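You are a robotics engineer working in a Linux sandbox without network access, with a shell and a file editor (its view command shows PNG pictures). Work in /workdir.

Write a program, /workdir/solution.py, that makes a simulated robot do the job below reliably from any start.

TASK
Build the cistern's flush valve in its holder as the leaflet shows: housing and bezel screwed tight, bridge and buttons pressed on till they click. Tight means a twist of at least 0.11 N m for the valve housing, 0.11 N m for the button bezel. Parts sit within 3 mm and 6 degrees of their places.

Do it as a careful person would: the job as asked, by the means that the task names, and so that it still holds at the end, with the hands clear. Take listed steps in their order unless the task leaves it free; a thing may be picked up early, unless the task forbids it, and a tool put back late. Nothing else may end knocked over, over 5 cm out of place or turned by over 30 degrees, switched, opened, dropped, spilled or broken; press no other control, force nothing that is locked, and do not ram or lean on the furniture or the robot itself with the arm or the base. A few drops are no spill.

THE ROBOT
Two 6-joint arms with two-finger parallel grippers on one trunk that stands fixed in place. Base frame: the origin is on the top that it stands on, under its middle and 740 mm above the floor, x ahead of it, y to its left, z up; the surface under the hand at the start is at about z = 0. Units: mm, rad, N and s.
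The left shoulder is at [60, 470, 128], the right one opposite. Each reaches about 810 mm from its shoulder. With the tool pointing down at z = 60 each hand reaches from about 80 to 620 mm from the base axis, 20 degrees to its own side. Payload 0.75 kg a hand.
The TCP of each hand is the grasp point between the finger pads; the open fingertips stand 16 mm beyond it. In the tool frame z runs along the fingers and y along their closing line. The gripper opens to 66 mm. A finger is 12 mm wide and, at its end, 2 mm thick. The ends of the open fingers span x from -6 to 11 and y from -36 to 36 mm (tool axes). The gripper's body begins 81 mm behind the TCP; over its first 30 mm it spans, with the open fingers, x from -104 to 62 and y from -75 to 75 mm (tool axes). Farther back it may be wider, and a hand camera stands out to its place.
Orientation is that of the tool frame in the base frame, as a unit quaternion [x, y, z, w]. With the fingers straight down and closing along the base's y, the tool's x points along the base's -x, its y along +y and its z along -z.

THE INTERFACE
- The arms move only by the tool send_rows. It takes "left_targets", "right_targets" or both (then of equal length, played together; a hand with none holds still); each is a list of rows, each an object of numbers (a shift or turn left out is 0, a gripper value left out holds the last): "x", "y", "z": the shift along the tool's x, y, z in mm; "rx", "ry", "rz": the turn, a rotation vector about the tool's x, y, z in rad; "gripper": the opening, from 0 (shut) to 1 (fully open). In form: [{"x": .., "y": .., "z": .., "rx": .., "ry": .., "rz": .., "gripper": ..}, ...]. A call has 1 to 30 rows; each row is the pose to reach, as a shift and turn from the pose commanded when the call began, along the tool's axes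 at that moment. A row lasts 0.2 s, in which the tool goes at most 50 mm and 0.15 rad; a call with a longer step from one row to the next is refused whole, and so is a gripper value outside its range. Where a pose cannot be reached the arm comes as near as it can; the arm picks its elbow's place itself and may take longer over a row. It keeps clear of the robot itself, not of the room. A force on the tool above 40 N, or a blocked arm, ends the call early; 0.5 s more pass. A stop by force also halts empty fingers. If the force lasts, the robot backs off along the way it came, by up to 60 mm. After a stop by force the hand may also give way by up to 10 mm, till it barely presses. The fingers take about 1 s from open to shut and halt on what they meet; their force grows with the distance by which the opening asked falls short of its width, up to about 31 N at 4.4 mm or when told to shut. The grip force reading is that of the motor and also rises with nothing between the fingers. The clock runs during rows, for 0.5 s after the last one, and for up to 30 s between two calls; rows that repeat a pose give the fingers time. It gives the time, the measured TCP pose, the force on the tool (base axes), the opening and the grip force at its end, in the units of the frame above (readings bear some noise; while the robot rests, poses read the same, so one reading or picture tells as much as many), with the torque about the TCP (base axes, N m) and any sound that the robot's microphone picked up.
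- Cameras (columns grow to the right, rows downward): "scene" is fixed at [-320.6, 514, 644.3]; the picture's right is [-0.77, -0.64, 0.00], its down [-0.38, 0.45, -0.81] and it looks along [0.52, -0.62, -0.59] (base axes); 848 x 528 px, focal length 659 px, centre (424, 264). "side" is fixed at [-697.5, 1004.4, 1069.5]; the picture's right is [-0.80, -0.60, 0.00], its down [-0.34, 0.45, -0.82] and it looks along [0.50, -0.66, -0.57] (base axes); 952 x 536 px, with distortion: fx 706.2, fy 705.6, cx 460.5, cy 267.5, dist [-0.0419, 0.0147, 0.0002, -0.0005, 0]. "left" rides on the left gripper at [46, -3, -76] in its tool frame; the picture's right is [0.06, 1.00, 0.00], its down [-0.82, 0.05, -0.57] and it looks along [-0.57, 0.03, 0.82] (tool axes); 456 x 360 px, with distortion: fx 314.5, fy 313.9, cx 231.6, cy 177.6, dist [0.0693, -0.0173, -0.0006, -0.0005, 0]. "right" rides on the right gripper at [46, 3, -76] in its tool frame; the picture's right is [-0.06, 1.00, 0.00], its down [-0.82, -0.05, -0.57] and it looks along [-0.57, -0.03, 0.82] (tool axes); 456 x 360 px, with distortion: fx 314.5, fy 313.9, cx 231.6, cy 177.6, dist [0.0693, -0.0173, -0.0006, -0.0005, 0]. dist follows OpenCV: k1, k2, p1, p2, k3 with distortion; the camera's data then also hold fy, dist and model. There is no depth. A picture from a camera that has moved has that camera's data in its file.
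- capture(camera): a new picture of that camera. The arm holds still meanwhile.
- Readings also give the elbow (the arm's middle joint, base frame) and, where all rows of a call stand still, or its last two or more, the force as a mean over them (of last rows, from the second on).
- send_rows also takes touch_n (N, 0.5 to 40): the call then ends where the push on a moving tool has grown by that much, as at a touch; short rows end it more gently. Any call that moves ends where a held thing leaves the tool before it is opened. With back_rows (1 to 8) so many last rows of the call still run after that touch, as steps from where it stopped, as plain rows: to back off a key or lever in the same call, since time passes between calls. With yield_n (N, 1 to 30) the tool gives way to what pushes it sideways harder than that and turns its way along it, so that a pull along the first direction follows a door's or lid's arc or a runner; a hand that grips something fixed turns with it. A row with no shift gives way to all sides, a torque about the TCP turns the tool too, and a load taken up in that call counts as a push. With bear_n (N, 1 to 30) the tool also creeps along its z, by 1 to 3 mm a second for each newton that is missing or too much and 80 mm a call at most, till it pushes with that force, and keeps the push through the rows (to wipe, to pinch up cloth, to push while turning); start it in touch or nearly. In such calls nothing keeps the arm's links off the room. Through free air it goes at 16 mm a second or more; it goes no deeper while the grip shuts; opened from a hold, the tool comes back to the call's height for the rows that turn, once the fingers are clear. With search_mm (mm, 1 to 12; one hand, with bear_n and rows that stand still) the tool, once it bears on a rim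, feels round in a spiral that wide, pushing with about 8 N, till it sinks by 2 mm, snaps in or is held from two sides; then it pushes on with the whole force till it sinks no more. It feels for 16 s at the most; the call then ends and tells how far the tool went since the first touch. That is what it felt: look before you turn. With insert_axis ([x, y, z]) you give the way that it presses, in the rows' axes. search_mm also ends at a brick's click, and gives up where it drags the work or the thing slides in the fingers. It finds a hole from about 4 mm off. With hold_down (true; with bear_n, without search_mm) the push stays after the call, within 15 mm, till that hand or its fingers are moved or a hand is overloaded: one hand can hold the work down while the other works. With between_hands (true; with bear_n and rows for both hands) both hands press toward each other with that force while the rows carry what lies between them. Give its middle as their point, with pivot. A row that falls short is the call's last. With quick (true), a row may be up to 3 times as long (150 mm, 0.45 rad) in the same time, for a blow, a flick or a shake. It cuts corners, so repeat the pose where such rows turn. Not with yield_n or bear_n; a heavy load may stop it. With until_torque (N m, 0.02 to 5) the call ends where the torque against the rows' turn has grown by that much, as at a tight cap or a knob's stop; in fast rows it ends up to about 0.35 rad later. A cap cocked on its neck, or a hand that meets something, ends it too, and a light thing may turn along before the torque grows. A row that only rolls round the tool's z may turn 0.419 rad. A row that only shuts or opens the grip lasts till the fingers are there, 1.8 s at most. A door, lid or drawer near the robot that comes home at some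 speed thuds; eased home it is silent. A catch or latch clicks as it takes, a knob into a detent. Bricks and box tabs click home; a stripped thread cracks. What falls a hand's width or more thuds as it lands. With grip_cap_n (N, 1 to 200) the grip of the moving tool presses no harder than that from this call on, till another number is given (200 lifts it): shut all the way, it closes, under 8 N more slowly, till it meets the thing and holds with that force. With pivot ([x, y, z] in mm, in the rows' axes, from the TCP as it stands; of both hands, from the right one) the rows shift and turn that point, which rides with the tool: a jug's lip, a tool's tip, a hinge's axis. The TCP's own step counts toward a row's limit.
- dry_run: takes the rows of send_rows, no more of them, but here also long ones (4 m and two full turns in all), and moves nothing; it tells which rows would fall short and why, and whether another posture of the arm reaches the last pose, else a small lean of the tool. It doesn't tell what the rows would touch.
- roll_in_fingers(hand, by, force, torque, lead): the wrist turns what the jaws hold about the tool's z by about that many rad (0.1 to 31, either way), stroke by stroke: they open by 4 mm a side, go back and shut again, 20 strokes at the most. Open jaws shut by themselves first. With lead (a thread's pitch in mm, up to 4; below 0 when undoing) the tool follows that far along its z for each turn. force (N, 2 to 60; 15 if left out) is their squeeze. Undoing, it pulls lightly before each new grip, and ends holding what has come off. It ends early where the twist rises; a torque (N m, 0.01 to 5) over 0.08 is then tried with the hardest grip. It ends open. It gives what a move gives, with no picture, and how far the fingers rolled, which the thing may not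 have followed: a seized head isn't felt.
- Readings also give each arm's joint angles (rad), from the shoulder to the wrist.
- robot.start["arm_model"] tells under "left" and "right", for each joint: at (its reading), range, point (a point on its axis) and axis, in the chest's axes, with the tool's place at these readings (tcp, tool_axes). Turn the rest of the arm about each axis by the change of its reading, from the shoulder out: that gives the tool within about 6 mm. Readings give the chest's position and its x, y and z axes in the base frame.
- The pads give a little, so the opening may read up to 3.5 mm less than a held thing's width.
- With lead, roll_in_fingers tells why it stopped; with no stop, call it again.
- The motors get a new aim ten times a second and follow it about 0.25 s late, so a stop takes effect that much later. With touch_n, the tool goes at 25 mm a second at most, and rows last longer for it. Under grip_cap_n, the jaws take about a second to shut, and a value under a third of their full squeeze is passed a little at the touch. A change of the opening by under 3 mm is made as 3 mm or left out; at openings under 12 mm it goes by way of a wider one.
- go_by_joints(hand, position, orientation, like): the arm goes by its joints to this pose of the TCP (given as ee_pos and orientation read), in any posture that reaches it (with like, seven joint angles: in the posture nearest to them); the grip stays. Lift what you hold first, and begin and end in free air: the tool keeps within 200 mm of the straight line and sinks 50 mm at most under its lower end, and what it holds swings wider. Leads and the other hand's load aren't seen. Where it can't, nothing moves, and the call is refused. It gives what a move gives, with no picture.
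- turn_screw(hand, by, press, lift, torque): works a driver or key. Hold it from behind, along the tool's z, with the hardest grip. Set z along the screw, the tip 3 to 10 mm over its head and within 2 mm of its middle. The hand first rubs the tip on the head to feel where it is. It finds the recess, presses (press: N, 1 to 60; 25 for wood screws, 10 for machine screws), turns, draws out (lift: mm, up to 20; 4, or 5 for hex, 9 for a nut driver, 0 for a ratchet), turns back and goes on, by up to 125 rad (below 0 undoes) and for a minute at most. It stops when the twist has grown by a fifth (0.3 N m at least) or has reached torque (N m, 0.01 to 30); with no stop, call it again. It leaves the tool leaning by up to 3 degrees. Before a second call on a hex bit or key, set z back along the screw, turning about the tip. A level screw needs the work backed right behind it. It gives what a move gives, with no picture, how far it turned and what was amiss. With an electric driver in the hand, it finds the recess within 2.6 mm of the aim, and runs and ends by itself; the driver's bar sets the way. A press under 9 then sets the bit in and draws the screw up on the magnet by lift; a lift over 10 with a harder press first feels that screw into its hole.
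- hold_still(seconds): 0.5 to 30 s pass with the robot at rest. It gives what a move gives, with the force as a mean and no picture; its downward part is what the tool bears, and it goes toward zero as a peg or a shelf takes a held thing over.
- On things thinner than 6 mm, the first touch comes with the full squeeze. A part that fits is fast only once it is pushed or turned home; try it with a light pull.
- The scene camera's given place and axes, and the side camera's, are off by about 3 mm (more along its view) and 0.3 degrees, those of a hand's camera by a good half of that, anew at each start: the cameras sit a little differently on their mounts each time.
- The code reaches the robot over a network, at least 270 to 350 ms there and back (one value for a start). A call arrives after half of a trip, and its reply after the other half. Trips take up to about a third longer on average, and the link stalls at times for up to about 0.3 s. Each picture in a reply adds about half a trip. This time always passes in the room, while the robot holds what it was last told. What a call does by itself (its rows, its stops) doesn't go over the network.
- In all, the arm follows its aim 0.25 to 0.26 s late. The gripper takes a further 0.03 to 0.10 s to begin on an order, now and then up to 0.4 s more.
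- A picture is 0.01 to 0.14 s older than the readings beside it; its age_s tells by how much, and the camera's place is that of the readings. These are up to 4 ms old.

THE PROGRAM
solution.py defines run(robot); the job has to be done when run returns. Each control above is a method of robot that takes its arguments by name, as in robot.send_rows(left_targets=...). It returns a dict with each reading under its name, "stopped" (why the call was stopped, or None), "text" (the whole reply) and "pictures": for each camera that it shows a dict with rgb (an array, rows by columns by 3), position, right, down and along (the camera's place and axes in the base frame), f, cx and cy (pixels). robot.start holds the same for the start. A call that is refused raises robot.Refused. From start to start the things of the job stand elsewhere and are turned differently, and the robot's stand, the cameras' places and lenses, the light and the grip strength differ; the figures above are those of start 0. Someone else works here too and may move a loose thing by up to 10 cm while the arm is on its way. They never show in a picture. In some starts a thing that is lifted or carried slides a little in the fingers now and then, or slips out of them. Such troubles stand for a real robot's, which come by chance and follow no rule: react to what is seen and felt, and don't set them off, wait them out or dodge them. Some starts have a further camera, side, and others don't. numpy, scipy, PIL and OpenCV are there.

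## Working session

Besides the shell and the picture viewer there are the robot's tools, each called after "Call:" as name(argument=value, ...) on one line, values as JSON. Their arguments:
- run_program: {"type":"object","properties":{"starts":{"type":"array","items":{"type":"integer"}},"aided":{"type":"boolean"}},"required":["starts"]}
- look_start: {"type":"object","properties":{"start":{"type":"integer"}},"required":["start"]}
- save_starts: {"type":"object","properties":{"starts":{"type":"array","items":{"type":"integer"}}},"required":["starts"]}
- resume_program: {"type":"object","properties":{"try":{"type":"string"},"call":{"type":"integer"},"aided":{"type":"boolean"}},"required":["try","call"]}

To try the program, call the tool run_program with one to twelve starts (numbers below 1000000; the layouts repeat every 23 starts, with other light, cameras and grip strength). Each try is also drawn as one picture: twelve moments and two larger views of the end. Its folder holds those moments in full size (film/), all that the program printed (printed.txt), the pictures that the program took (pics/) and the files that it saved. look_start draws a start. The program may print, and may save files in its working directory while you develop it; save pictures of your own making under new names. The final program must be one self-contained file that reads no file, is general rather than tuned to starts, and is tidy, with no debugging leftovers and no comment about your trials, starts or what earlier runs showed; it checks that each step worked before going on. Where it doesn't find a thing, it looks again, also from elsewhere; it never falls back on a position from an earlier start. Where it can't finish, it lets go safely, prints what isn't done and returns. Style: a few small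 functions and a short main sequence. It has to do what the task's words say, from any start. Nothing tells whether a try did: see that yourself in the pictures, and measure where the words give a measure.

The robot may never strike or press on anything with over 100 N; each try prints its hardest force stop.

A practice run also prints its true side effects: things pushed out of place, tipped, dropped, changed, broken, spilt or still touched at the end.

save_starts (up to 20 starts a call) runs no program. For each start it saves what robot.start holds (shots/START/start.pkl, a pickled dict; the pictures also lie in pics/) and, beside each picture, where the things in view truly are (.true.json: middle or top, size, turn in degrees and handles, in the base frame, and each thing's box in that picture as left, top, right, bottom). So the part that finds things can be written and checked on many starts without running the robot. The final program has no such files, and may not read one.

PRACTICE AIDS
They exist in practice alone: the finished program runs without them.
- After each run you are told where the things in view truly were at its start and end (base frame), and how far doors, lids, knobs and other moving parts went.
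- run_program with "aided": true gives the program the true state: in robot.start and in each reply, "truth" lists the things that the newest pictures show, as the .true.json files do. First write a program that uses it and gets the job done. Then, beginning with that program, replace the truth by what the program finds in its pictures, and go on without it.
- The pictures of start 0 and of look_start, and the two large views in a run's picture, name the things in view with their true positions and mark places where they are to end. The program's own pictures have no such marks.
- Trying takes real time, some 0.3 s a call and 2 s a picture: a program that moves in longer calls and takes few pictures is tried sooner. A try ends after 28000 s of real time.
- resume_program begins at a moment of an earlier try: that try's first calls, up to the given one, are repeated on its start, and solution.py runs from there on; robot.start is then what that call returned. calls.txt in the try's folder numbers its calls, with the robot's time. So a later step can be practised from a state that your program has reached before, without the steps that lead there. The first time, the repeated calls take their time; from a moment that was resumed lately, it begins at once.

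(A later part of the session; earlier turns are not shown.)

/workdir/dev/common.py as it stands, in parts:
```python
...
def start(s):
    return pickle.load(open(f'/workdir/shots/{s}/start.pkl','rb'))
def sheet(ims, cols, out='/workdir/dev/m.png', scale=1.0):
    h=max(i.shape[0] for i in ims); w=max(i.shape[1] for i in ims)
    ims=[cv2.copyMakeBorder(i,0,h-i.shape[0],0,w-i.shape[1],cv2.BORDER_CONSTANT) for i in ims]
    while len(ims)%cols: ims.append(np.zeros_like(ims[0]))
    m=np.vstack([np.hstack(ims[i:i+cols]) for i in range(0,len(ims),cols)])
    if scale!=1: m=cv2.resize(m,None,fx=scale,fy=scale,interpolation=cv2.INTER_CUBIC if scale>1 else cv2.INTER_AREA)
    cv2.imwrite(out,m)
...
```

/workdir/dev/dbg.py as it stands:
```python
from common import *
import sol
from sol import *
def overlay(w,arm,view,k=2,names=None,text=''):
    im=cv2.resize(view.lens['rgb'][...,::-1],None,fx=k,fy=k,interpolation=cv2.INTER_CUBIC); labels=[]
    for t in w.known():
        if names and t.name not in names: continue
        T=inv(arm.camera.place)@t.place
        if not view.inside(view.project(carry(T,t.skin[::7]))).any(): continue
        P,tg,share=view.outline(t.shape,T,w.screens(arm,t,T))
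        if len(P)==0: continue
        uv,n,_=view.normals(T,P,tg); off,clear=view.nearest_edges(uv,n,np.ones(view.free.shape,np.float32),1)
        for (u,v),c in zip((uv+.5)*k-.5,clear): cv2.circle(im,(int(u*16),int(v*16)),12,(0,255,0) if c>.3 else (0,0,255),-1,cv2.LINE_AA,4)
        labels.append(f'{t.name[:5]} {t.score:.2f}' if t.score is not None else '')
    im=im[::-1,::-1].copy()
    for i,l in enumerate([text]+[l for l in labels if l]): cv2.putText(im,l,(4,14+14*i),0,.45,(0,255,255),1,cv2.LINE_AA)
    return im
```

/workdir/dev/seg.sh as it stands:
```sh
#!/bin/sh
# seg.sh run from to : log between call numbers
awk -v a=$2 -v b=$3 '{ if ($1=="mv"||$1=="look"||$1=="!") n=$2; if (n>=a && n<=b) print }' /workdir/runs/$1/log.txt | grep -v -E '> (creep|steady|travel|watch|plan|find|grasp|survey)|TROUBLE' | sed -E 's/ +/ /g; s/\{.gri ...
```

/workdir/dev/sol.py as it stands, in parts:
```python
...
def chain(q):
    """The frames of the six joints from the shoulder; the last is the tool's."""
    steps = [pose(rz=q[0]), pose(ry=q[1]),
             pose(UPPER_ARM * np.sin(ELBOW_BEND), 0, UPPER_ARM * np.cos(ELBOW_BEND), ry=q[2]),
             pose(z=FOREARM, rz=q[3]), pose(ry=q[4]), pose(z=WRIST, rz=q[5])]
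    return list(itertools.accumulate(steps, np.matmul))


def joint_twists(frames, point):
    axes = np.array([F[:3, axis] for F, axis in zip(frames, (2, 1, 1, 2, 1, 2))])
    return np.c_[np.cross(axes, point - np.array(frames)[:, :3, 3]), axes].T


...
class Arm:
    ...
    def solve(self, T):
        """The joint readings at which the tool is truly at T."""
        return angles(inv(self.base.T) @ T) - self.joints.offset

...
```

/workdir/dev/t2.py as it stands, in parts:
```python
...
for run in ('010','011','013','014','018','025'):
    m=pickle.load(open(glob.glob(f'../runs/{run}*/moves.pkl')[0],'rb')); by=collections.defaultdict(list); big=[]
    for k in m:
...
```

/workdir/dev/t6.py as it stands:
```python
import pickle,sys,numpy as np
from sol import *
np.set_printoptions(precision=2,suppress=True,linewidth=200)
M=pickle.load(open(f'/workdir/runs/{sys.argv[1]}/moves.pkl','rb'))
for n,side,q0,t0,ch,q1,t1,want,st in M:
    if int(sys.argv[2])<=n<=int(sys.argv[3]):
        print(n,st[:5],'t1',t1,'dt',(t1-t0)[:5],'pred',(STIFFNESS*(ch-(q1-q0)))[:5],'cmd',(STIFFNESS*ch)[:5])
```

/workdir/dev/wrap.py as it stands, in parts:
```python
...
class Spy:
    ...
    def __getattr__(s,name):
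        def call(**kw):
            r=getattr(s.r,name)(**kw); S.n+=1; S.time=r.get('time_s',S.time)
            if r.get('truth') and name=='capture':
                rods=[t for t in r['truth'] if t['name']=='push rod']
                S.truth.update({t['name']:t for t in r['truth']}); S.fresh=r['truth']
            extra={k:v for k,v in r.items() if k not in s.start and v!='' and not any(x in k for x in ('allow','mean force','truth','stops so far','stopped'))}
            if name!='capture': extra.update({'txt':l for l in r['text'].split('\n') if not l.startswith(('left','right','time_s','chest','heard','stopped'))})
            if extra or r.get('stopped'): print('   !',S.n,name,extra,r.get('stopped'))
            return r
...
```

```bash
cd /workdir/dev; grep -H 'outlet->' ../runs/02[78]*/log.txt | sed -E 's/ +/ /g; s/..\/runs\///; s/\/log.txt//' | grep lost | cut -c1-200; sh seg.sh 028_start54 52 84
```

```text
028_start54: look 69 r | low outle:0.19 outlet->lost
028_start56: look 72 l | low outle:0.20 outlet->lost
028_start65: look 102 r | low outle:0.06 outlet->lost
028_start66: look 71 r | low outle:0.21 bridg:0.23 outlet->lost
 L52 r seal held 0.74/0.7/0 [-1.2 -0.5 92.4 0.3 -0.1 0.5] grip[0.5 0.3 0.3 0.1 -0.1] true[-1 0] z[92 110] tilt 0 yaw 13 
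53l [-0.5 -1.0 88.1 0.4 0.1 0.1] F [0 1 1] M0.03 w16 
 L54 l seal held 0.63/0.7/0 [-0.2 -1.2 88.5 0.4 0.1 0.0] grip[0.5 0.3 0.3 0.1 -0.1] true[0 -1] z[88 106] tilt 1 yaw 13 
 L55 r seal held 0.71/0.7/0 [-0.3 -1.2 88.5 0.4 0.1 0.0] grip[0.5 0.3 0.3 0.1 -0.1] true[0 -1] z[88 106] tilt 1 yaw 13 
56l [-0.5 -0.2 83.4 0.0 0.1 0.1] F [-1 1 1] M0.07 w16 
57l [-0.5 -0.3 76.7 -0.1 0.1 0.1] F [-1 1 1] M0.02 w16 
58l [1.5 0.2 73.6 -0.7 -0.2 -0.2] F [-1 2 6] M0.02 w16 
59l [0.9 0.3 70.6 -0.4 -0.4 -0.4] F [-1 1 10] M0.02 w16 
60l [0.4 -0.0 67.6 -0.1 -0.3 -0.4] F [0 2 18] M-0.02 w16 
61l [-2.3 -0.6 60.8 1.1 -0.0 -0.3] F [0 1 17] M0.09 w16 
62l [-2.5 -0.6 57.8 1.2 0.0 -0.3] F [-1 1 24] M-0.02 w16 
63l [-2.5 -0.7 55.3 1.4 0.6 0.2] F [0 1 29] M0.03 w16 
64l [-2.6 -0.3 55.1 1.9 0.6 0.0] F [1 -1 10] M-0.03 w16 
65l [-2.8 -0.2 55.4 2.0 0.5 0.1] F [0 -2 -1] M0.00 w16 
66l [-2.8 -0.2 55.5 2.0 0.5 0.1] F [0 1 -0] M0.01 w16 
67l [-3.1 -0.2 61.9 2.6 0.6 0.1] F [0 -1 -11] M-0.01 w16 
 L68 l seal held 0.69/0.6/1 [-2.2 -0.2 62.6 0.8 -0.5 0.1] grip[1.0 0.6 0.9 1.3 -1.8] true[0 0] z[61 80] tilt 1 yaw 10 | low outle:0.23 
 L69 r | low outle:0.19 outlet->lost
 L70 l | low outle:0.19 
 L71 r | low outle:0.19 
72l [0.4 -0.5 64.2 0.0 -0.6 -0.2] F [0 1 -4] M-0.04 w16 
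73l [0.1 -0.9 56.2 -0.1 -0.1 -0.2] F [0 2 2] M-0.04 w16 
74l [1.7 -0.7 54.9 -0.7 0.2 0.0] F [-1 2 10] M-0.02 w16 
75l [1.0 -0.7 50.7 -0.3 0.1 0.1] F [0 1 13] M0.02 w16 
76l [1.0 -0.9 48.6 -0.1 0.3 -0.0] F [-1 2 18] M0.02 w15 
77l [-1.8 -1.5 41.4 0.8 0.4 0.1] F [0 1 21] M0.04 w15 
78l [-2.1 -1.5 38.9 1.2 0.5 0.1] F [0 1 28] M0.05 w15 
 > let_go seal #78 t=148
79l [-2.2 -1.1 38.8 1.8 0.5 0.0] F [0 -1 6] M-0.04 w15 
80l [-2.2 -1.0 38.8 1.8 0.5 0.0] F [0 -1 -0] M0.02 w15 
81l tip[-3.3 -1.4 6.9] F [0 -1 -1] M0.02 w28 
82l tip[-5.2 -1.0 37.5] F [-1 -1 -9] M0.03 w28 
 > check seal #82 t=155
 L83 l | low outle:0.19 
 L84 r | low outle:0.19 
> fit piston #84 t=155
```

```bash
cd /workdir/dev; sh seg.sh 028_start53 57 70;  sh seg.sh 028_start58 574 654
```

```text
57l [0.4 -2.6 77.2 0.1 -0.1 -0.3] F [-1 1 1] M0.02 w16 
58l [2.2 -1.3 72.8 -0.5 -0.0 0.0] F [0 1 4] M-0.00 w16 
59l [2.0 -1.1 67.4 -0.9 0.3 -0.4] F [-1 1 6] M0.05 w16 
60l [-0.2 -1.1 59.5 0.0 0.4 -0.0] F [0 -2 7] M-0.00 w16 
61l [-1.8 -1.3 54.1 0.3 0.5 -0.0] F [0 0 13] M0.01 w16 
62l [-2.2 -1.4 48.0 0.9 0.7 0.1] F [0 0 16] M0.00 w16 
63l [-3.0 -1.4 38.7 1.8 1.3 0.4] F [1 -1 15] M0.05 w16 
64l [-3.1 -1.3 38.6 1.8 1.3 0.6] F [1 -3 23] M0.07 w16 
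 ! 65 send_rows {'txt': 'stops so far: 1, the hardest at 40 N'} stopped in row 3 (left hand): the force on the tool passed its limit at 40 N (the readings are from after 
65l [-2.8 -2.0 38.3 1.8 1.5 0.9] F [0 -1 -1] M0.03 w16 
 ! 66 send_rows {'txt': 'stops so far: 1, the hardest at 40 N'} None
66l [-0.5 -0.8 38.4 0.4 0.4 0.4] F [-1 2 1] M0.03 w16 
 ! 67 send_rows {'txt': 'stops so far: 1, the hardest at 40 N'} None
67l [0.6 -0.7 38.0 -0.3 0.0 0.3] F [-1 2 5] M0.08 w15 
 ! 68 send_rows {'txt': 'stops so far: 1, the hardest at 40 N'} None
68l [0.7 -0.7 38.1 -0.4 -0.0 0.2] F [-2 1 6] M0.14 w15 
 ! 69 send_rows {'txt': 'stops so far: 1, the hardest at 40 N'} None
69l [0.6 -0.5 38.1 -0.6 -0.1 0.1] F [0 2 14] M0.05 w15 
 ! 70 send_rows {'txt': 'stops so far: 1, the hardest at 40 N'} None
70l [0.6 -0.4 38.1 -0.6 -0.1 0.1] F [0 -1 19] M0.02 w15 
 L574 r bezel set 0.48/0.9/0 [-0.2 0.3 162.0 -0.1 -0.7 -0.0] true[1 -0] z[162 206] tilt 0 yaw 52 
> fit #574 t=1007
 chosen [ 70. -120. 0. 0. -0. -153.8] ['right', (4, 180), (4, 180)]
 > take #574 t=1007
575l tip[-555.8 110.4 158.8] F [-1 4 0] M0.03 w66 
576r tip[-4.3 2.4 52.8] F [0 1 1] M-0.05 w65 
 L577 r loose 0.63/1.0/1 [391.6 -44.9 0.5 -0.1 0.1 10.8] true[379 -51] z[0 22] tilt 0 yaw 10 
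578r tip[-3.3 2.4 52.9] F [0 1 -2] M0.00 w58 
579r tip[-6.3 0.0 42.6] F [0 -1 -0] M0.06 w58 
580r tip[-6.3 -0.0 32.3] F [0 0 1] M0.06 w58 
581r tip[-5.1 -0.2 29.0] F [0 -1 1] M-0.04 w58 
 L582 r loose 0.56/1.0/1 [391.5 -44.8 0.4 -0.1 0.1 10.9] true[379 -51] z[0 22] tilt 0 yaw 10 
583r tip[-5.0 -0.1 18.6] F [-1 -1 -0] M-0.08 w58 
584r tip[-4.0 -0.3 13.0] F [1 -1 0] M0.08 w58 
 L585 r loose 0.52/1.0/1 [391.5 -44.8 0.4 -0.1 0.1 10.9] true[379 -51] z[0 22] tilt 0 yaw 10 
586r tip[-3.6 -0.6 12.7] F [0 1 1] M0.03 w40 
 > bring #586 t=1029
587r [387.7 -46.3 48.8 1.2 0.5 11.3] F [0 1 -9] M0.03 w40 
 L588 r held 0.47/0.7/0 [387.7 -46.3 48.8 1.9 0.8 11.7] grip[-1.3 0.1 1.2 -0.1 0.7] true[376 -52] z[49 71] tilt 1 yaw 10 
589r [171.3 -48.5 16.6 -0.3 -0.1 -60.3] F [0 -1 1] M0.10 w40 
 > lower #589 t=1036
 L590 r held 0.81/0.7/1 [171.6 -49.1 16.3 -0.3 0.3 -60.9] grip[-1.1 0.1 1.3 -0.2 0.4] true[165 -40] z[16 38] tilt 1 yaw -62 
 L591 l held 0.50/0.6/0 [171.7 -49.2 16.5 -0.3 0.3 -60.9] grip[-1.0 0.1 1.4 -0.3 0.4] true[165 -40] z[16 38] tilt 1 yaw -62 
592r [170.3 -47.6 9.3 -0.3 -0.0 -60.0] F [0 -1 0] M-0.06 w40 
 L593 r held 0.81/0.7/0 [170.0 -47.8 8.8 -0.2 -0.0 -59.9] grip[-1.0 0.1 1.3 -0.2 0.5] true[164 -39] z[8 31] tilt 1 yaw -61 
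 L594 l held 0.50/0.6/0 [170.1 -47.8 8.9 -0.3 -0.0 -60.0] grip[-1.0 0.2 1.3 -0.2 0.5] true[164 -39] z[8 31] tilt 1 yaw -61 
595r [169.4 -48.4 6.2 -0.1 -0.0 -59.9] F [0 -1 1] M0.05 w40 
596r [170.9 -50.5 5.2 -0.3 0.2 -59.8] F [0 -1 1] M0.04 w40 
597r [170.8 -49.0 4.2 0.0 0.1 -59.6] F [0 -1 -1] M0.03 w40 
598r [170.0 -48.9 0.5 0.4 0.1 -59.9] F [1 -1 8] M-0.00 w40 
 > let_go #598 t=1047
599r [169.1 -48.8 0.5 0.5 0.2 -60.0] F [0 -2 -0] M0.05 w40 
600r tip[-4.3 -0.7 13.3] F [0 1 -0] M-0.01 w52 
601r tip[-3.7 -0.2 43.2] F [0 1 -10] M-0.04 w52 
 chosen None ['right', (12, 180), (12, 180)]
 > take #601 t=1052
602l tip[-179.8 -292.1 251.6] F [0 -3 -3] M0.02 w66 
603r tip[-4.0 1.5 49.5] F [0 -1 -1] M-0.07 w66 
 L604 r loose 0.84/1.0/1 [169.1 -48.7 0.1 0.1 -0.0 -59.8] true[163 -40] z[0 22] tilt 0 yaw -60 
605r tip[-3.4 2.0 49.5] F [0 1 -3] M-0.01 w59 
606r tip[-6.1 0.8 39.4] F [-1 -2 1] M-0.01 w59 
607r tip[-6.8 0.1 28.9] F [-1 -1 1] M0.07 w59 
 L608 r loose 0.79/1.0/1 [169.0 -48.7 0.1 0.2 -0.1 -59.7] true[163 -40] z[0 22] tilt 0 yaw -60 
609r tip[-7.0 0.6 17.8] F [0 -1 -0] M-0.03 w59 
610r tip[-6.1 0.0 14.9] F [0 -2 1] M-0.06 w59 
 L611 r loose 0.77/1.0/1 [169.0 -48.6 0.1 0.2 -0.2 -59.8] true[163 -40] z[0 22] tilt 0 yaw -60 
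612r tip[-6.4 -0.2 14.3] F [-2 -2 2] M0.03 w40 
 > bring #612 t=1067
613r [166.7 -49.1 49.0 1.2 0.0 -59.9] F [0 1 -9] M0.03 w40 
 L614 r held 0.76/0.8/1 [166.8 -48.6 49.1 1.1 -0.1 -60.0] grip[0.4 0.1 -0.0 -0.0 -0.2] true[160 -40] z[49 72] tilt 1 yaw -60 
615r [-0.0 -2.1 222.1 -0.2 0.1 0.2] F [0 0 1] M-0.01 w40 
 > lower #615 t=1075
 L616 r held 0.69/0.8/1 [-0.4 -2.6 221.9 -2.0 0.3 0.4] grip[0.3 0.2 -0.2 0.1 -2.0] true[-12 -3] z[222 244] tilt 1 yaw 0 
 L617 l held 0.57/0.8/2 [0.1 -2.6 222.6 -1.6 0.2 0.3] grip[0.7 0.2 0.3 0.1 -1.7] true[-12 -3] z[222 244] tilt 1 yaw 0 
618r [-1.0 -1.4 216.3 -0.8 -0.2 0.3] F [0 -1 -1] M0.01 w40 
 L619 r held 0.71/0.8/1 [-1.0 -1.4 215.5 -1.7 -0.2 0.4] grip[0.3 0.2 -0.2 0.1 -2.5] true[-12 -2] z[216 238] tilt 0 yaw 0 
 L620 l held 0.55/0.8/2 [-0.5 -1.5 216.3 -1.3 -0.3 0.3] grip[0.7 0.2 0.3 0.3 -2.1] true[-12 -2] z[216 238] tilt 0 yaw 0 
621r [-1.1 -0.3 211.2 -0.4 -0.1 0.1] F [0 -1 -1] M-0.03 w40 
622r [-0.1 -0.5 210.5 0.1 -0.0 -0.0] F [-1 -1 -2] M0.00 w40 
623r [0.2 0.4 205.7 0.3 -0.1 0.4] F [1 0 -2] M-0.03 w40 
624r [-0.3 0.5 197.8 0.2 0.0 0.1] F [0 -1 -1] M-0.01 w40 
625r [-0.2 0.4 197.7 0.4 0.1 -0.2] F [0 -1 2] M0.03 w40 
626r [-0.4 0.5 197.6 0.9 -0.4 -0.1] F [0 -2 5] M0.01 w40 
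627r [-0.6 0.4 197.5 1.1 -0.2 0.0] F [0 -2 6] M-0.01 w40 
628r [0.4 0.0 197.7 1.0 -0.0 0.1] F [0 -1 7] M0.05 w40 
629r [2.5 -0.2 195.1 0.1 0.1 0.1] F [0 -2 13] M0.04 w40 
630r [3.4 -0.0 193.8 -0.2 0.1 0.1] F [-1 -4 21] M0.01 w40 
 > let_go #630 t=1095
631r [3.8 -0.2 194.1 -0.1 0.2 0.1] F [0 -2 4] M-0.02 w40 
632r [4.3 -0.1 195.3 -0.1 0.2 0.1] F [0 -1 1] M-0.00 w40 
633r [5.0 -0.3 195.7 -0.3 0.2 0.1] F [1 1 -1] M-0.02 w40 
634r tip[-1.0 -0.4 13.4] F [0 0 -3] M0.02 w52 
635r tip[-2.1 -0.1 42.5] F [0 0 1] M-0.02 w52 
 > check #635 t=1104
 L636 l set 0.56/0.7/1 [0.1 -0.1 197.8 -0.1 0.5 0.3] true[-11 0] z[198 220] tilt 0 yaw 4 
 L637 r set 0.60/1.0/3 [-0.4 0.8 198.0 -0.6 -0.5 3.7] true[-11 0] z[198 220] tilt 0 yaw 4 
 > press #637 t=1104
638r tip[-2.0 -0.2 40.9] F [0 0 -0] M0.02 w0 
639r tip[-7.1 0.8 31.3] F [-1 -2 1] M0.02 w0 
640r tip[-11.0 -0.5 31.9] F [0 1 1] M0.04 w0 
641r tip[-11.5 -0.9 26.2] F [0 0 1] M0.02 w0 
642r tip[-13.2 -1.0 23.8] F [0 -1 -1] M-0.04 w0 
643r tip[-12.5 -0.3 23.9] F [0 -1 1] M-0.02 w0 
644r tip[-10.4 -0.6 23.2] F [-1 -1 6] M-0.05 w0 
645r tip[-9.5 -1.0 22.5] F [0 -1 10] M-0.01 w0 
646r tip[-9.4 -1.2 22.3] F [-1 -4 15] M0.04 w0 
647r tip[-9.3 -1.5 22.0] F [-1 -3 20] M-0.04 w0 
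 ! 648 send_rows {'heard': 'snap', 'txt': 'stops so far: 1, the hardest at 40 N'} stopped in row 3 (right hand): the force on the tool passed its limit at 40 N (the readi
648r tip[-7.7 -2.7 21.4] F [-1 -2 2] M-0.03 w0 
 ! 649 send_rows {'txt': 'stops so far: 1, the hardest at 40 N'} None
649r tip[-7.8 -2.6 21.9] F [-1 -1 -1] M-0.03 w0 
 ! 650 send_rows {'txt': 'stops so far: 1, the hardest at 40 N'} None
650r tip[-6.6 -1.7 43.5] F [0 1 1] M-0.05 w0 
 > check #650 t=1126
 L651 l set 0.48/0.7/1 [-0.4 0.3 196.5 -0.4 -0.4 4.0] true[-11 -2] z[195 219] tilt 2 yaw 12 
 L652 r set 0.25/0.8/1 [-0.4 0.3 196.5 -0.4 -0.4 4.0] true[-11 -2] z[195 219] tilt 2 yaw 12 
> fit #652 t=1126
 chosen None ['right', (8, 180), (8, 180)]
 > take #652 t=1126
 ! 653 send_rows {'txt': 'stops so far: 1, the hardest at 40 N'} None
653r tip[0.9 0.7 47.8] F [0 -2 0] M-0.05 w66 
 L654 r loose 0.62/1.0/1 [311.1 -81.1 0.4 -0.1 0.2 3.7] true[320 -82] z[0 22] tilt 0 yaw 3 
```

```bash
cd /workdir/dev; sed -i "s/'heard','stopped'))/'heard','stopped','stops so far'))/" wrap.py; sed -i "s/|TROUBLE'/|TROUBLE|hardest at .. N.} None'/" seg.sh; sh seg.sh 028_start58 665 700; python t6.py 028_start58 626 633;  python t6.py 028_start58 643 649
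```

```text
665r [1.9 -1.0 222.2 -0.3 0.1 0.0] F [0 1 1] M-0.02 w40 
 > lower #665 t=1153
 L666 r held 0.58/0.8/1 [1.9 -1.0 222.6 -0.2 -0.1 -0.2] grip[0.2 0.2 1.1 0.5 -0.4] true[12 -2] z[222 244] tilt 1 yaw -1 
 L667 l held 0.56/0.8/1 [1.8 -1.0 222.4 -0.2 -0.1 -0.2] grip[0.1 0.2 1.0 0.5 -0.4] true[12 -2] z[222 244] tilt 1 yaw -1 
668r [2.1 -1.0 217.8 0.0 0.1 -0.3] F [0 -1 -2] M-0.02 w40 
669r [2.5 -1.0 217.8 0.0 -0.1 0.2] F [0 -1 1] M-0.05 w40 
670r [3.7 0.9 216.3 -0.1 -0.0 0.0] F [0 -1 -2] M-0.04 w40 
 L671 r held 0.57/0.8/0 [4.1 0.4 216.3 0.1 0.2 0.1] grip[0.2 0.2 1.3 0.4 -0.2] true[14 0] z[216 238] tilt 1 yaw 0 
 L672 l held 0.54/0.6/1 [4.0 0.4 216.1 0.1 0.2 0.1] grip[0.1 0.2 1.2 0.4 -0.2] true[14 0] z[216 238] tilt 1 yaw 0 
673r [1.9 1.6 210.6 0.4 -0.0 -0.2] F [0 -1 1] M0.05 w40 
674r [-0.0 2.4 213.2 0.1 -0.2 -0.5] F [0 1 1] M0.04 w40 
675r [0.1 1.0 213.6 0.0 0.0 -0.3] F [0 0 2] M0.04 w40 
676r [-0.5 -0.3 208.5 0.7 0.2 0.3] F [0 -1 -0] M0.03 w40 
677r [0.1 -0.0 208.4 1.0 -0.2 0.4] F [1 -2 1] M0.01 w40 
678r [-0.2 0.1 206.9 1.0 -0.3 0.5] F [0 -1 6] M0.06 w40 
679r [0.4 0.6 206.5 1.0 -0.3 0.3] F [0 -3 11] M0.18 w40 
680r [0.7 0.5 206.4 1.0 -0.3 0.5] F [1 1 1] M0.09 w40 
681r [-0.3 -0.8 218.8 1.6 -0.1 0.1] F [0 1 0] M0.01 w40 
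 L682 r held 0.56/0.8/2 [1.3 -0.8 218.7 -2.1 -0.1 0.2] grip[1.5 0.2 1.6 0.4 -3.7] true[11 -1] z[218 241] tilt 2 yaw 0 
 L683 l held 0.49/0.8/0 [1.3 -0.8 218.7 -2.0 -0.1 0.1] grip[1.4 0.2 1.5 0.4 -3.7] true[11 -1] z[218 241] tilt 2 yaw 0 
684r [1.4 -0.6 218.7 -0.2 -0.1 -0.1] F [-1 -1 1] M0.02 w40 
685r [2.5 -1.3 218.8 0.6 0.1 0.1] F [0 -1 2] M-0.10 w40 
686r [5.9 -0.5 213.2 -0.4 -0.2 0.4] F [0 1 1] M0.02 w40 
 L687 r held 0.59/0.8/1 [6.4 -1.0 211.5 -2.1 -0.1 0.4] grip[1.3 0.3 0.9 0.5 -5.1] true[16 -1] z[212 234] tilt 1 yaw 0 
 L688 l held 0.47/0.6/1 [6.5 -1.1 211.8 -2.0 -0.1 0.4] grip[1.4 0.2 1.0 0.5 -5.0] true[16 -1] z[212 234] tilt 1 yaw 0 
689r [0.6 0.3 211.1 -0.4 -0.2 0.2] F [0 -1 -1] M0.02 w40 
690r [0.1 0.0 208.1 0.1 0.2 -0.0] F [0 -1 1] M0.05 w40 
691r [0.1 0.4 208.1 0.8 0.1 -0.0] F [-1 -2 4] M-0.00 w40 
692r [0.3 0.2 207.1 1.2 -0.2 0.1] F [-1 -1 3] M0.11 w40 
693r [0.2 -0.1 206.6 1.2 -0.2 0.3] F [0 -5 9] M0.09 w40 
694r [1.1 -0.2 206.5 1.1 -0.1 0.1] F [0 -1 -1] M0.01 w40 
695r [1.1 0.1 216.6 1.3 -0.2 -0.0] F [0 1 1] M0.01 w40 
 L696 r held 0.61/0.8/2 [3.0 -0.2 216.5 -3.0 -0.2 0.1] grip[2.8 0.2 1.3 0.7 -9.2] true[13 -1] z[216 239] tilt 2 yaw 0 
 L697 l held 0.55/0.6/0 [2.9 -0.2 216.3 -3.1 -0.2 0.1] grip[2.8 0.2 1.2 0.7 -9.2] true[13 -1] z[216 239] tilt 2 yaw 0 
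 L698 r held 0.61/0.8/0 [3.1 -0.2 216.3 -3.3 -0.2 0.0] grip[2.8 0.2 1.3 0.7 -9.4] true[13 -1] z[216 239] tilt 2 yaw 0 
 L699 l held 0.55/0.6/0 [3.0 -0.2 216.2 -3.3 -0.2 -0.0] grip[2.8 0.2 1.2 0.7 -9.4] true[13 -1] z[216 239] tilt 2 yaw 0 
700r [2.4 -0.5 209.4 -0.9 -0.1 -0.0] F [0 -1 0] M-0.00 w40 
626 creep t1 [ 0.27  0.85  2.63 -0.14 -0.24  0.01] dt [ 0.37  1.89  0.94 -0.03 -0.03] pred [-0.12  1.74 -0.03  0.24  0.3 ] cmd [ 0.55  0.22  2.22 -0.04 -0.81]
627 creep t1 [ 0.13  1.87  2.98  0.05 -0.2  -0.01] dt [-0.14  1.02  0.35  0.19  0.05] pred [-0.38  1.87 -0.17  0.22  0.41] cmd [-0.79  1.37  0.6   0.41 -0.02]
628 creep t1 [-0.19  3.58  3.48  0.1   0.24  0.05] dt [-0.32  1.71  0.5   0.05  0.43] pred [ 0.23  1.65 -0.04 -0.08  0.47] cmd [0.08 1.47 0.04 0.02 0.71]
629 creep t1 [ 0.33  8.12  3.99 -0.14  0.4   0.04] dt [ 0.52  4.54  0.51 -0.24  0.16] pred [ 0.21  2.18  1.28 -0.09 -0.39] cmd [ 0.1   2.77  1.34 -0.05  0.27]
630 creep t1 [ 0.24 11.35  8.22 -0.11  0.18  0.01] dt [-0.09  3.22  4.23  0.03 -0.22] pred [-0.15  1.5   1.75  0.1   0.12] cmd [-0.18  1.68  1.97  0.08  0.3 ]
631 let_g t1 [ 0.18  0.87  2.52 -0.01 -0.19 -0.02] dt [ -0.06 -10.48  -5.7    0.1   -0.37] pred [ 0.05 -5.41 -4.84 -0.03  0.13] cmd [-0.06 -5.94 -4.25  0.03 -0.03]
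632 let_g t1 [ 0.07  1.71  0.34 -0.   -0.04 -0.  ] dt [-0.12  0.84 -2.18  0.01  0.15] pred [-0.    0.06 -0.89 -0.   -0.16] cmd [-0.03 -0.17 -1.11  0.    0.04]
633 let_g t1 [ 0.44  0.51 -0.6   0.02  0.24 -0.02] dt [ 0.37 -1.2  -0.94  0.02  0.29] pred [-0.07 -0.64  0.23  0.01 -0.3 ] cmd [ 0.   -0.64  0.    0.    0.  ]
643 creep t1 [ 0.06 -1.39  1.39 -0.1  -0.25 -0.02] dt [ 0.42  1.14  0.87 -0.25 -0.02] pred [ 0.06  1.79 -0.55 -0.33  0.71] cmd [-0.02 -1.48  4.19 -0.42 -1.19]
644 creep t1 [-0.68  3.02  3.08 -0.17  0.04 -0.05] dt [-0.74  4.41  1.69 -0.07  0.28] pred [-0.55  4.11 -0.47  0.21  0.53] cmd [ 0.19  3.35  0.74 -0.11  0.66]
645 creep t1 [-0.21  6.43  3.02  0.06  0.33 -0.01] dt [ 0.47  3.41 -0.07  0.23  0.29] pred [0.51 2.68 0.09 0.03 0.3 ] cmd [0.38 2.26 0.92 0.12 0.25]
646 creep t1 [ 0.02  7.82  5.93 -0.19 -0.16  0.04] dt [ 0.24  1.38  2.92 -0.25 -0.49] pred [-0.21  1.08  2.13  0.12 -0.08] cmd [0.12 1.48 1.64 0.   0.17]
647 creep t1 [-0.23 11.65  7.33 -0.11  0.38 -0.04] dt [-0.26  3.83  1.4   0.09  0.54] pred [ 0.38  2.2   0.73 -0.05  0.58] cmd [-0.01  2.15  0.92  0.16  0.55]
648 creep t1 [-0.11  1.43  1.66 -0.06 -0.31 -0.03] dt [  0.12 -10.22  -5.67   0.04  -0.69] pred [ 0.17  2.04  0.1  -0.06  0.21] cmd [0.13 1.48 1.04 0.11 0.37]
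649 press t1 [-0.19 -1.11  0.64 -0.11 -0.25 -0.03] dt [-0.08 -2.54 -1.02 -0.05  0.06] pred [-0.11 -0.4  -0.56  0.05  0.13] cmd [ 0.   -0.48 -0.64  0.    0.11]
```

```bash
cd /workdir/dev; for r in 027_start1 027_start2 027_start3 027_start8 028_start46 028_start51 028_start52 028_start53 028_start58; do echo "== $r"; grep -E 'look.* (small|large) button set|heard' ../runs/$r/log.txt | sed -E 's/ +/ /g; s/ look ([0-9]+) . (.).* true/\1\2/; s/ \| .*//; s/ ! ([0-9]+) .*heard.: .([a-z]*).*/\1\2/; s/ tilt / t/; s/ yaw / y/' | awk '{k=$0; sub(/^[0-9]+/,"",k); if(k!=p) printf "%s; ", $0; p=k}'; echo; done
```

```text
== 027_start1
367snap; 586s[-12 0] z[196 218] t0 y0 ; 587s[-12 0] z[196 218] t0 y0; 731l[10 0] z[198 220] t0 y0 ; 747snap; 752l[10 0] z[196 218] t0 y0 ; 
== 027_start2
368snap; 625s[-12 0] z[196 218] t0 y0 ; 762l[10 0] z[198 220] t0 y-1 ; 773snap; 777l[9 -1] z[196 218] t0 y-1 ; 
== 027_start3
358snap; 575s[-12 -1] z[198 220] t0 y3 ; 588snap; 592s[-12 -1] z[196 218] t0 y3; 593s[-12 -1] z[196 218] t0 y3 ; 627l[10 0] z[198 220] t0 y0 ; 638snap; 641l[9 0] z[196 219] t1 y0 ; 
== 027_start8
364snap; 725s[-12 0] z[198 220] t0 y1 ; 779s[-11 0] z[198 220] t0 y-1 ; 839s[-11 0] z[198 220] t0 y1 ; 895s[-11 0] z[198 220] t0 y-1 ; 920thud; 928s[763 -1811] z[-740 -722] t90 y25 ; 929s[763 -1811] z[-740 -722] t90 y25; 930s[763 -1811] z[-740 -722] t90 y25 ; 931s[763 -1811] z[-740 -722] t90 y25; 
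== 028_start46
345snap; 583s[-12 0] z[198 220] t0 y-1 ; 594snap; 598s[-12 0] z[196 218] t0 y-1 ; 626snap; 630l[10 0] z[196 218] t0 y0 ; 
== 028_start51
345snap; 565s[-12 0] z[196 218] t0 y0 ; 592snap; 598l[9 0] z[196 218] t0 y0 ; 
== 028_start52
362snap; 571s[-11 -0] z[198 220] t0 y0 ; 572s[-11 -0] z[198 220] t0 y0; 583snap; 588s[-12 -0] z[196 218] t0 y0 ; 617snap; 622l[10 -1] z[196 218] t0 y1 ; 
== 028_start53
373snap; 627s[-12 0] z[196 218] t0 y0 ; 663snap; 667l[10 0] z[196 218] t0 y0 ; 
== 028_start58
375snap; 636s[-11 0] z[198 220] t0 y4 ; 648snap; 651s[-11 -2] z[195 219] t2 y12 ; 
```

```bash
cd /workdir/dev; cat ov.py; python ov.py 028_start58 637 652 651 672
```

```text
import sys
from common import *
run=glob.glob(f'/workdir/runs/{sys.argv[1]}*')[0]; ims=[cv2.imread(f'{run}/ov/{int(n):04d}.jpg') for n in sys.argv[2:]]
sheet(ims,min(len(ims),2 if len(ims)<5 else 3),scale=1 if len(ims)<3 else .8 if len(ims)<5 else .6)
```

View /workdir/dev/m.png

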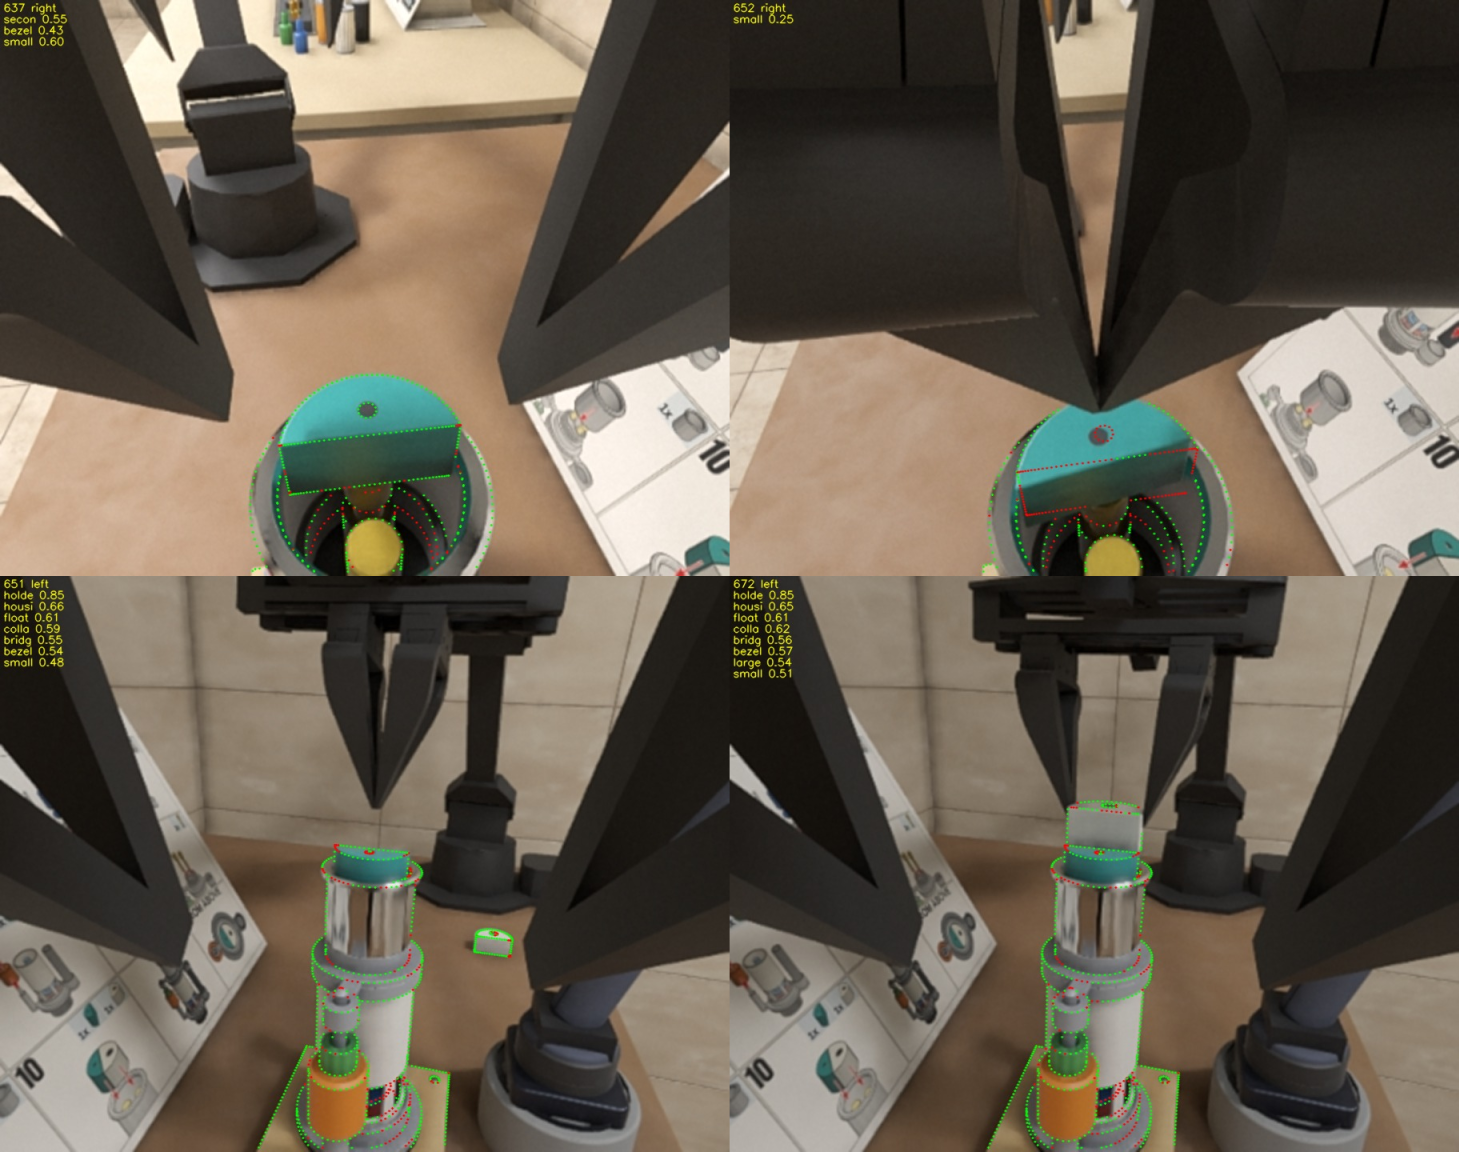

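```bash
cd /workdir/dev; export OMP_NUM_THREADS=1; cat > t6.py <<'E'
import pickle,sys,numpy as np
from sol import *
np.set_printoptions(precision=1,suppress=True,linewidth=200)
M=pickle.load(open(f'/workdir/runs/{sys.argv[1]}/moves.pkl','rb'))
for n,side,q0,t0,ch,q1,t1,want,st in M:
    if int(sys.argv[2])<=n<=int(sys.argv[3]):
        fr=chain(q1); W=-np.linalg.solve(joint_twists(fr,fr[4][:3,3]).T,t1)*[1e3,1e3,1e3,1,1,1]
        print(n,st[:5],'t1',t1[:5],'F',W[:3],'cmd mrad',ch[:5]*1e3,'dq',(q1-q0)[:5]*1e3)
E
python t6.py 028_start58 626 632;  python t6.py 028_start58 644 649; python t6.py 028_start53 61 66; grep -h -E '! 648' ../runs/028_start58/log.txt | cut -c100-700; sed -n '647,649p' ../runs/028_start58/calls.txt | cut -c1-600
```

```text
626 creep t1 [ 0.3  0.9  2.6 -0.1 -0.2] F [ 2.9 16.4 12.3] cmd mrad [  2.7   1.4  17.1  -1.1 -12.5] dq [  3.3  -9.5  17.3  -8.  -17.1]
627 creep t1 [ 0.1  1.9  3.   0.  -0.2] F [ 2.2 14.1 12.9] cmd mrad [-3.9  8.5  4.7 11.7 -0.3] dq [-2.  -3.1  6.   5.5 -6.6]
628 creep t1 [-0.2  3.6  3.5  0.1  0.2] F [ 0.9  8.8 12.3] cmd mrad [ 0.4  9.2  0.3  0.7 11. ] dq [-0.7 -1.1  0.6  2.9  3.8]
629 creep t1 [ 0.3  8.1  4.  -0.1  0.4] F [-0.4 -8.8 10.8] cmd mrad [ 0.5 17.3 10.3 -1.3  4.2] dq [-0.5  3.7  0.5  1.2 10.3]
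630 creep t1 [ 0.2 11.3  8.2 -0.1  0.2] F [ 1.8  8.6 28.4] cmd mrad [-0.9 10.5 15.1  2.4  4.6] dq [-0.1  1.2  1.6 -0.6  2.8]
631 let_g t1 [ 0.2  0.9  2.5 -0.  -0.2] F [ 2.5 15.2 11.4] cmd mrad [ -0.3 -37.1 -32.7   0.9  -0.5] dq [-0.6 -3.3  4.5  1.7 -2.5]
632 let_g t1 [ 0.1  1.7  0.3 -0.  -0. ] F [-0.6 -5.2  0.5] cmd mrad [-0.2 -1.1 -8.6  0.   0.7] dq [-0.1 -1.5 -1.7  0.   3.1]
644 creep t1 [-0.7  3.   3.1 -0.2  0. ] F [ 0.2 12.3 13.5] cmd mrad [ 0.9 20.9  5.7 -3.1 10.2] dq [ 3.7 -4.8  9.3 -9.2  2. ]
645 creep t1 [-0.2  6.4  3.   0.1  0.3] F [-1.6 -8.5  7.1] cmd mrad [ 1.9 14.1  7.1  3.5  3.8] dq [-0.7 -2.6  6.4  2.7 -0.7]
646 creep t1 [ 0.   7.8  5.9 -0.2 -0.2] F [ 1.9 13.1 24.2] cmd mrad [ 0.6  9.2 12.6  0.1  2.7] dq [ 1.6  2.5 -3.8 -3.4  3.9]
647 creep t1 [-0.2 11.6  7.3 -0.1  0.4] F [-0.1  3.  24.6] cmd mrad [-0.1 13.4  7.1  4.6  8.5] dq [-2.  -0.3  1.5  6.2 -0.5]
648 creep t1 [-0.1  1.4  1.7 -0.1 -0.3] F [0.9 8.8 8.9] cmd mrad [0.6 9.2 8.  3.1 5.7] dq [-0.2 -3.5  7.2  5.   2.4]
649 press t1 [-0.2 -1.1  0.6 -0.1 -0.2] F [ 1.3 13.   6.2] cmd mrad [ 0.  -3.  -4.9  0.1  1.7] dq [ 0.5 -0.5 -0.6 -1.4 -0.4]
61 creep t1 [-0.1  4.5  4.5  0.  -0.2] F [  1.9 -10.6  12.9] cmd mrad [-0.7 11.4 10.8 -3.2 -3.4] dq [  0.1   4.3  11.7  -0.4 -10.4]
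62 creep t1 [-0.2  6.   5.3  0.  -0.2] F [  2.  -10.1  15.7] cmd mrad [ 0.4 20.2  8.2 -3.2  0. ] dq [ 0.3 13.6 -1.3 -1.2 -1. ]
63 creep t1 [-0.4  7.   5.1 -0.1 -0.1] F [ 1.6 -6.  16.1] cmd mrad [ 0.6 19.9  8.1 -3.4 -0.9] dq [ 4.1 20.8 -1.9 -9.  -1.4]
64 creep t1 [-0.7 10.9  7.2 -0.1  0.3] F [ 1.9 -4.1 22.9] cmd mrad [ 1.  16.   7.9 -1.  -2.5] dq [ 0.3 -0.1  0.6 -0.1 -0.5]
65 creep t1 [ 0.1  0.4 -0.1 -0.1  0.2] F [-0.7  2.4 -0.2] cmd mrad [ 1.8 15.3  7.9 -2.2 -6.5] dq [-0.1  0.9 -0.5 -3.1 -0.6]
66 creep t1 [ 0.4 -2.1  1.3  0.1 -0.5] F [  1.3 -15.2   0.8] cmd mrad [ -6.4 -24.8  24.6  19.  -42.9] dq [ -5.3 -12.   19.1  14.9 -33.9]
3 (right hand): the force on the tool passed its limit at 40 N (the readings are from after the stop); the commanded pose is now the measured one
647 1120.9 s send_rows
648 1122.4 s send_rows
649 1123.8 s send_rows
```

```bash
cd /workdir/dev; head -8 ../runs/028_start56/log.txt | cut -c1-250; ls ../runs/028_start56/pics | head -5; python - <<'E'
import pickle,numpy as np,cv2
from common import *
for s in (46,51,52,53,54,56,58,59,60,65,66,67):
    S=pickle.load(open(f'../runs/028_start{s}/start.pkl','rb'))
    print(s,S['left_ee_pos'],S['right_ee_pos'],{k:np.round(p['position']).tolist() for k,p in S['pictures'].items() if k in('scene','side')})
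S=pickle.load(open(f'../runs/028_start56/start.pkl','rb'))
sheet([cv2.resize(S['pictures'][k]['rgb'][...,::-1],(848,528)) for k in S['pictures'] if k in('scene','side')],2,scale=.9)
E
```

```text
   ! 1 send_rows {'txt': 'stops so far: 1'} stopped in row 19 (left hand): the arm was blocked (upper arm on something outside); the commanded pose is now the measured one
    mv 1 l 22  F [-0 0 -9] M-0.03 w 66.0 
> fit seal #1 t=4
 > find  #1 t=4
  > travel  #1 t=4
   ! 2 send_rows {'txt': 'stops so far: 1'} None
    mv 2 r 12  F [1 2 0] M0.01 w 66.0 
  > survey  #2 t=8
000_left.json
000_left.png
000_right.json
000_right.png
000_scene.json
46 [285.2, 38.4, 261.7] [336.2, -248.3, 242.2] {'scene': [-290.0, 394.0, 789.0], 'side': [-745.0, 898.0, 1144.0]}
51 [287.4, 19.6, 240.2] [339.3, -355.7, 276.1] {'scene': [-450.0, 524.0, 629.0], 'side': [-738.0, 785.0, 1351.0]}
52 [276.2, 221.4, 326.7] [345.5, -68.9, 239.8] {'scene': [596.0, -810.0, 985.0], 'side': [604.0, 524.0, 759.0]}
53 [285.7, 39.1, 261.0] [303.1, -180.6, 241.8] {'scene': [-356.0, -320.0, 912.0], 'side': [-112.0, 726.0, 645.0]}
54 [314.9, 157.5, 241.1] [283.8, -54.7, 272.0] {'scene': [-461.0, 450.0, 773.0], 'side': [-316.0, -498.0, 773.0]}
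56 [287.9, 11.2, 240.1] [394.1, -358.2, 241.9] {'scene': [636.0, 526.0, 699.0], 'side': [431.0, -236.0, 1041.0]}
58 [317.6, 153.4, 241.0] [333.2, -116.7, 240.7] {'scene': [-354.0, 444.0, 816.0], 'side': [-192.0, -557.0, 820.0]}
59 [341.4, 85.7, 240.4] [290.6, -201.5, 316.8] {'scene': [-299.0, 534.0, 744.0], 'side': [-248.0, -620.0, 744.0]}
60 [395.2, 470.6, 203.4] [304.1, -377.1, 328.0] {'scene': [-514.0, 844.0, 987.0], 'side': [-136.0, -476.0, 972.0]}
65 [287.8, 19.1, 240.8] [347.9, -362.4, 288.8] {'scene': [-416.0, -496.0, 700.0], 'side': [-123.0, 661.0, 700.0]}
66 [394.5, 470.0, 203.0] [298.8, -387.1, 328.4] {'scene': [-831.0, 526.0, 956.0], 'side': [-1481.0, 884.0, 1465.0]}
67 [321.0, 146.0, 241.4] [320.3, -147.5, 240.9] {'scene': [-611.0, 785.0, 804.0], 'side': [-1125.0, 1371.0, 1255.0]}
```

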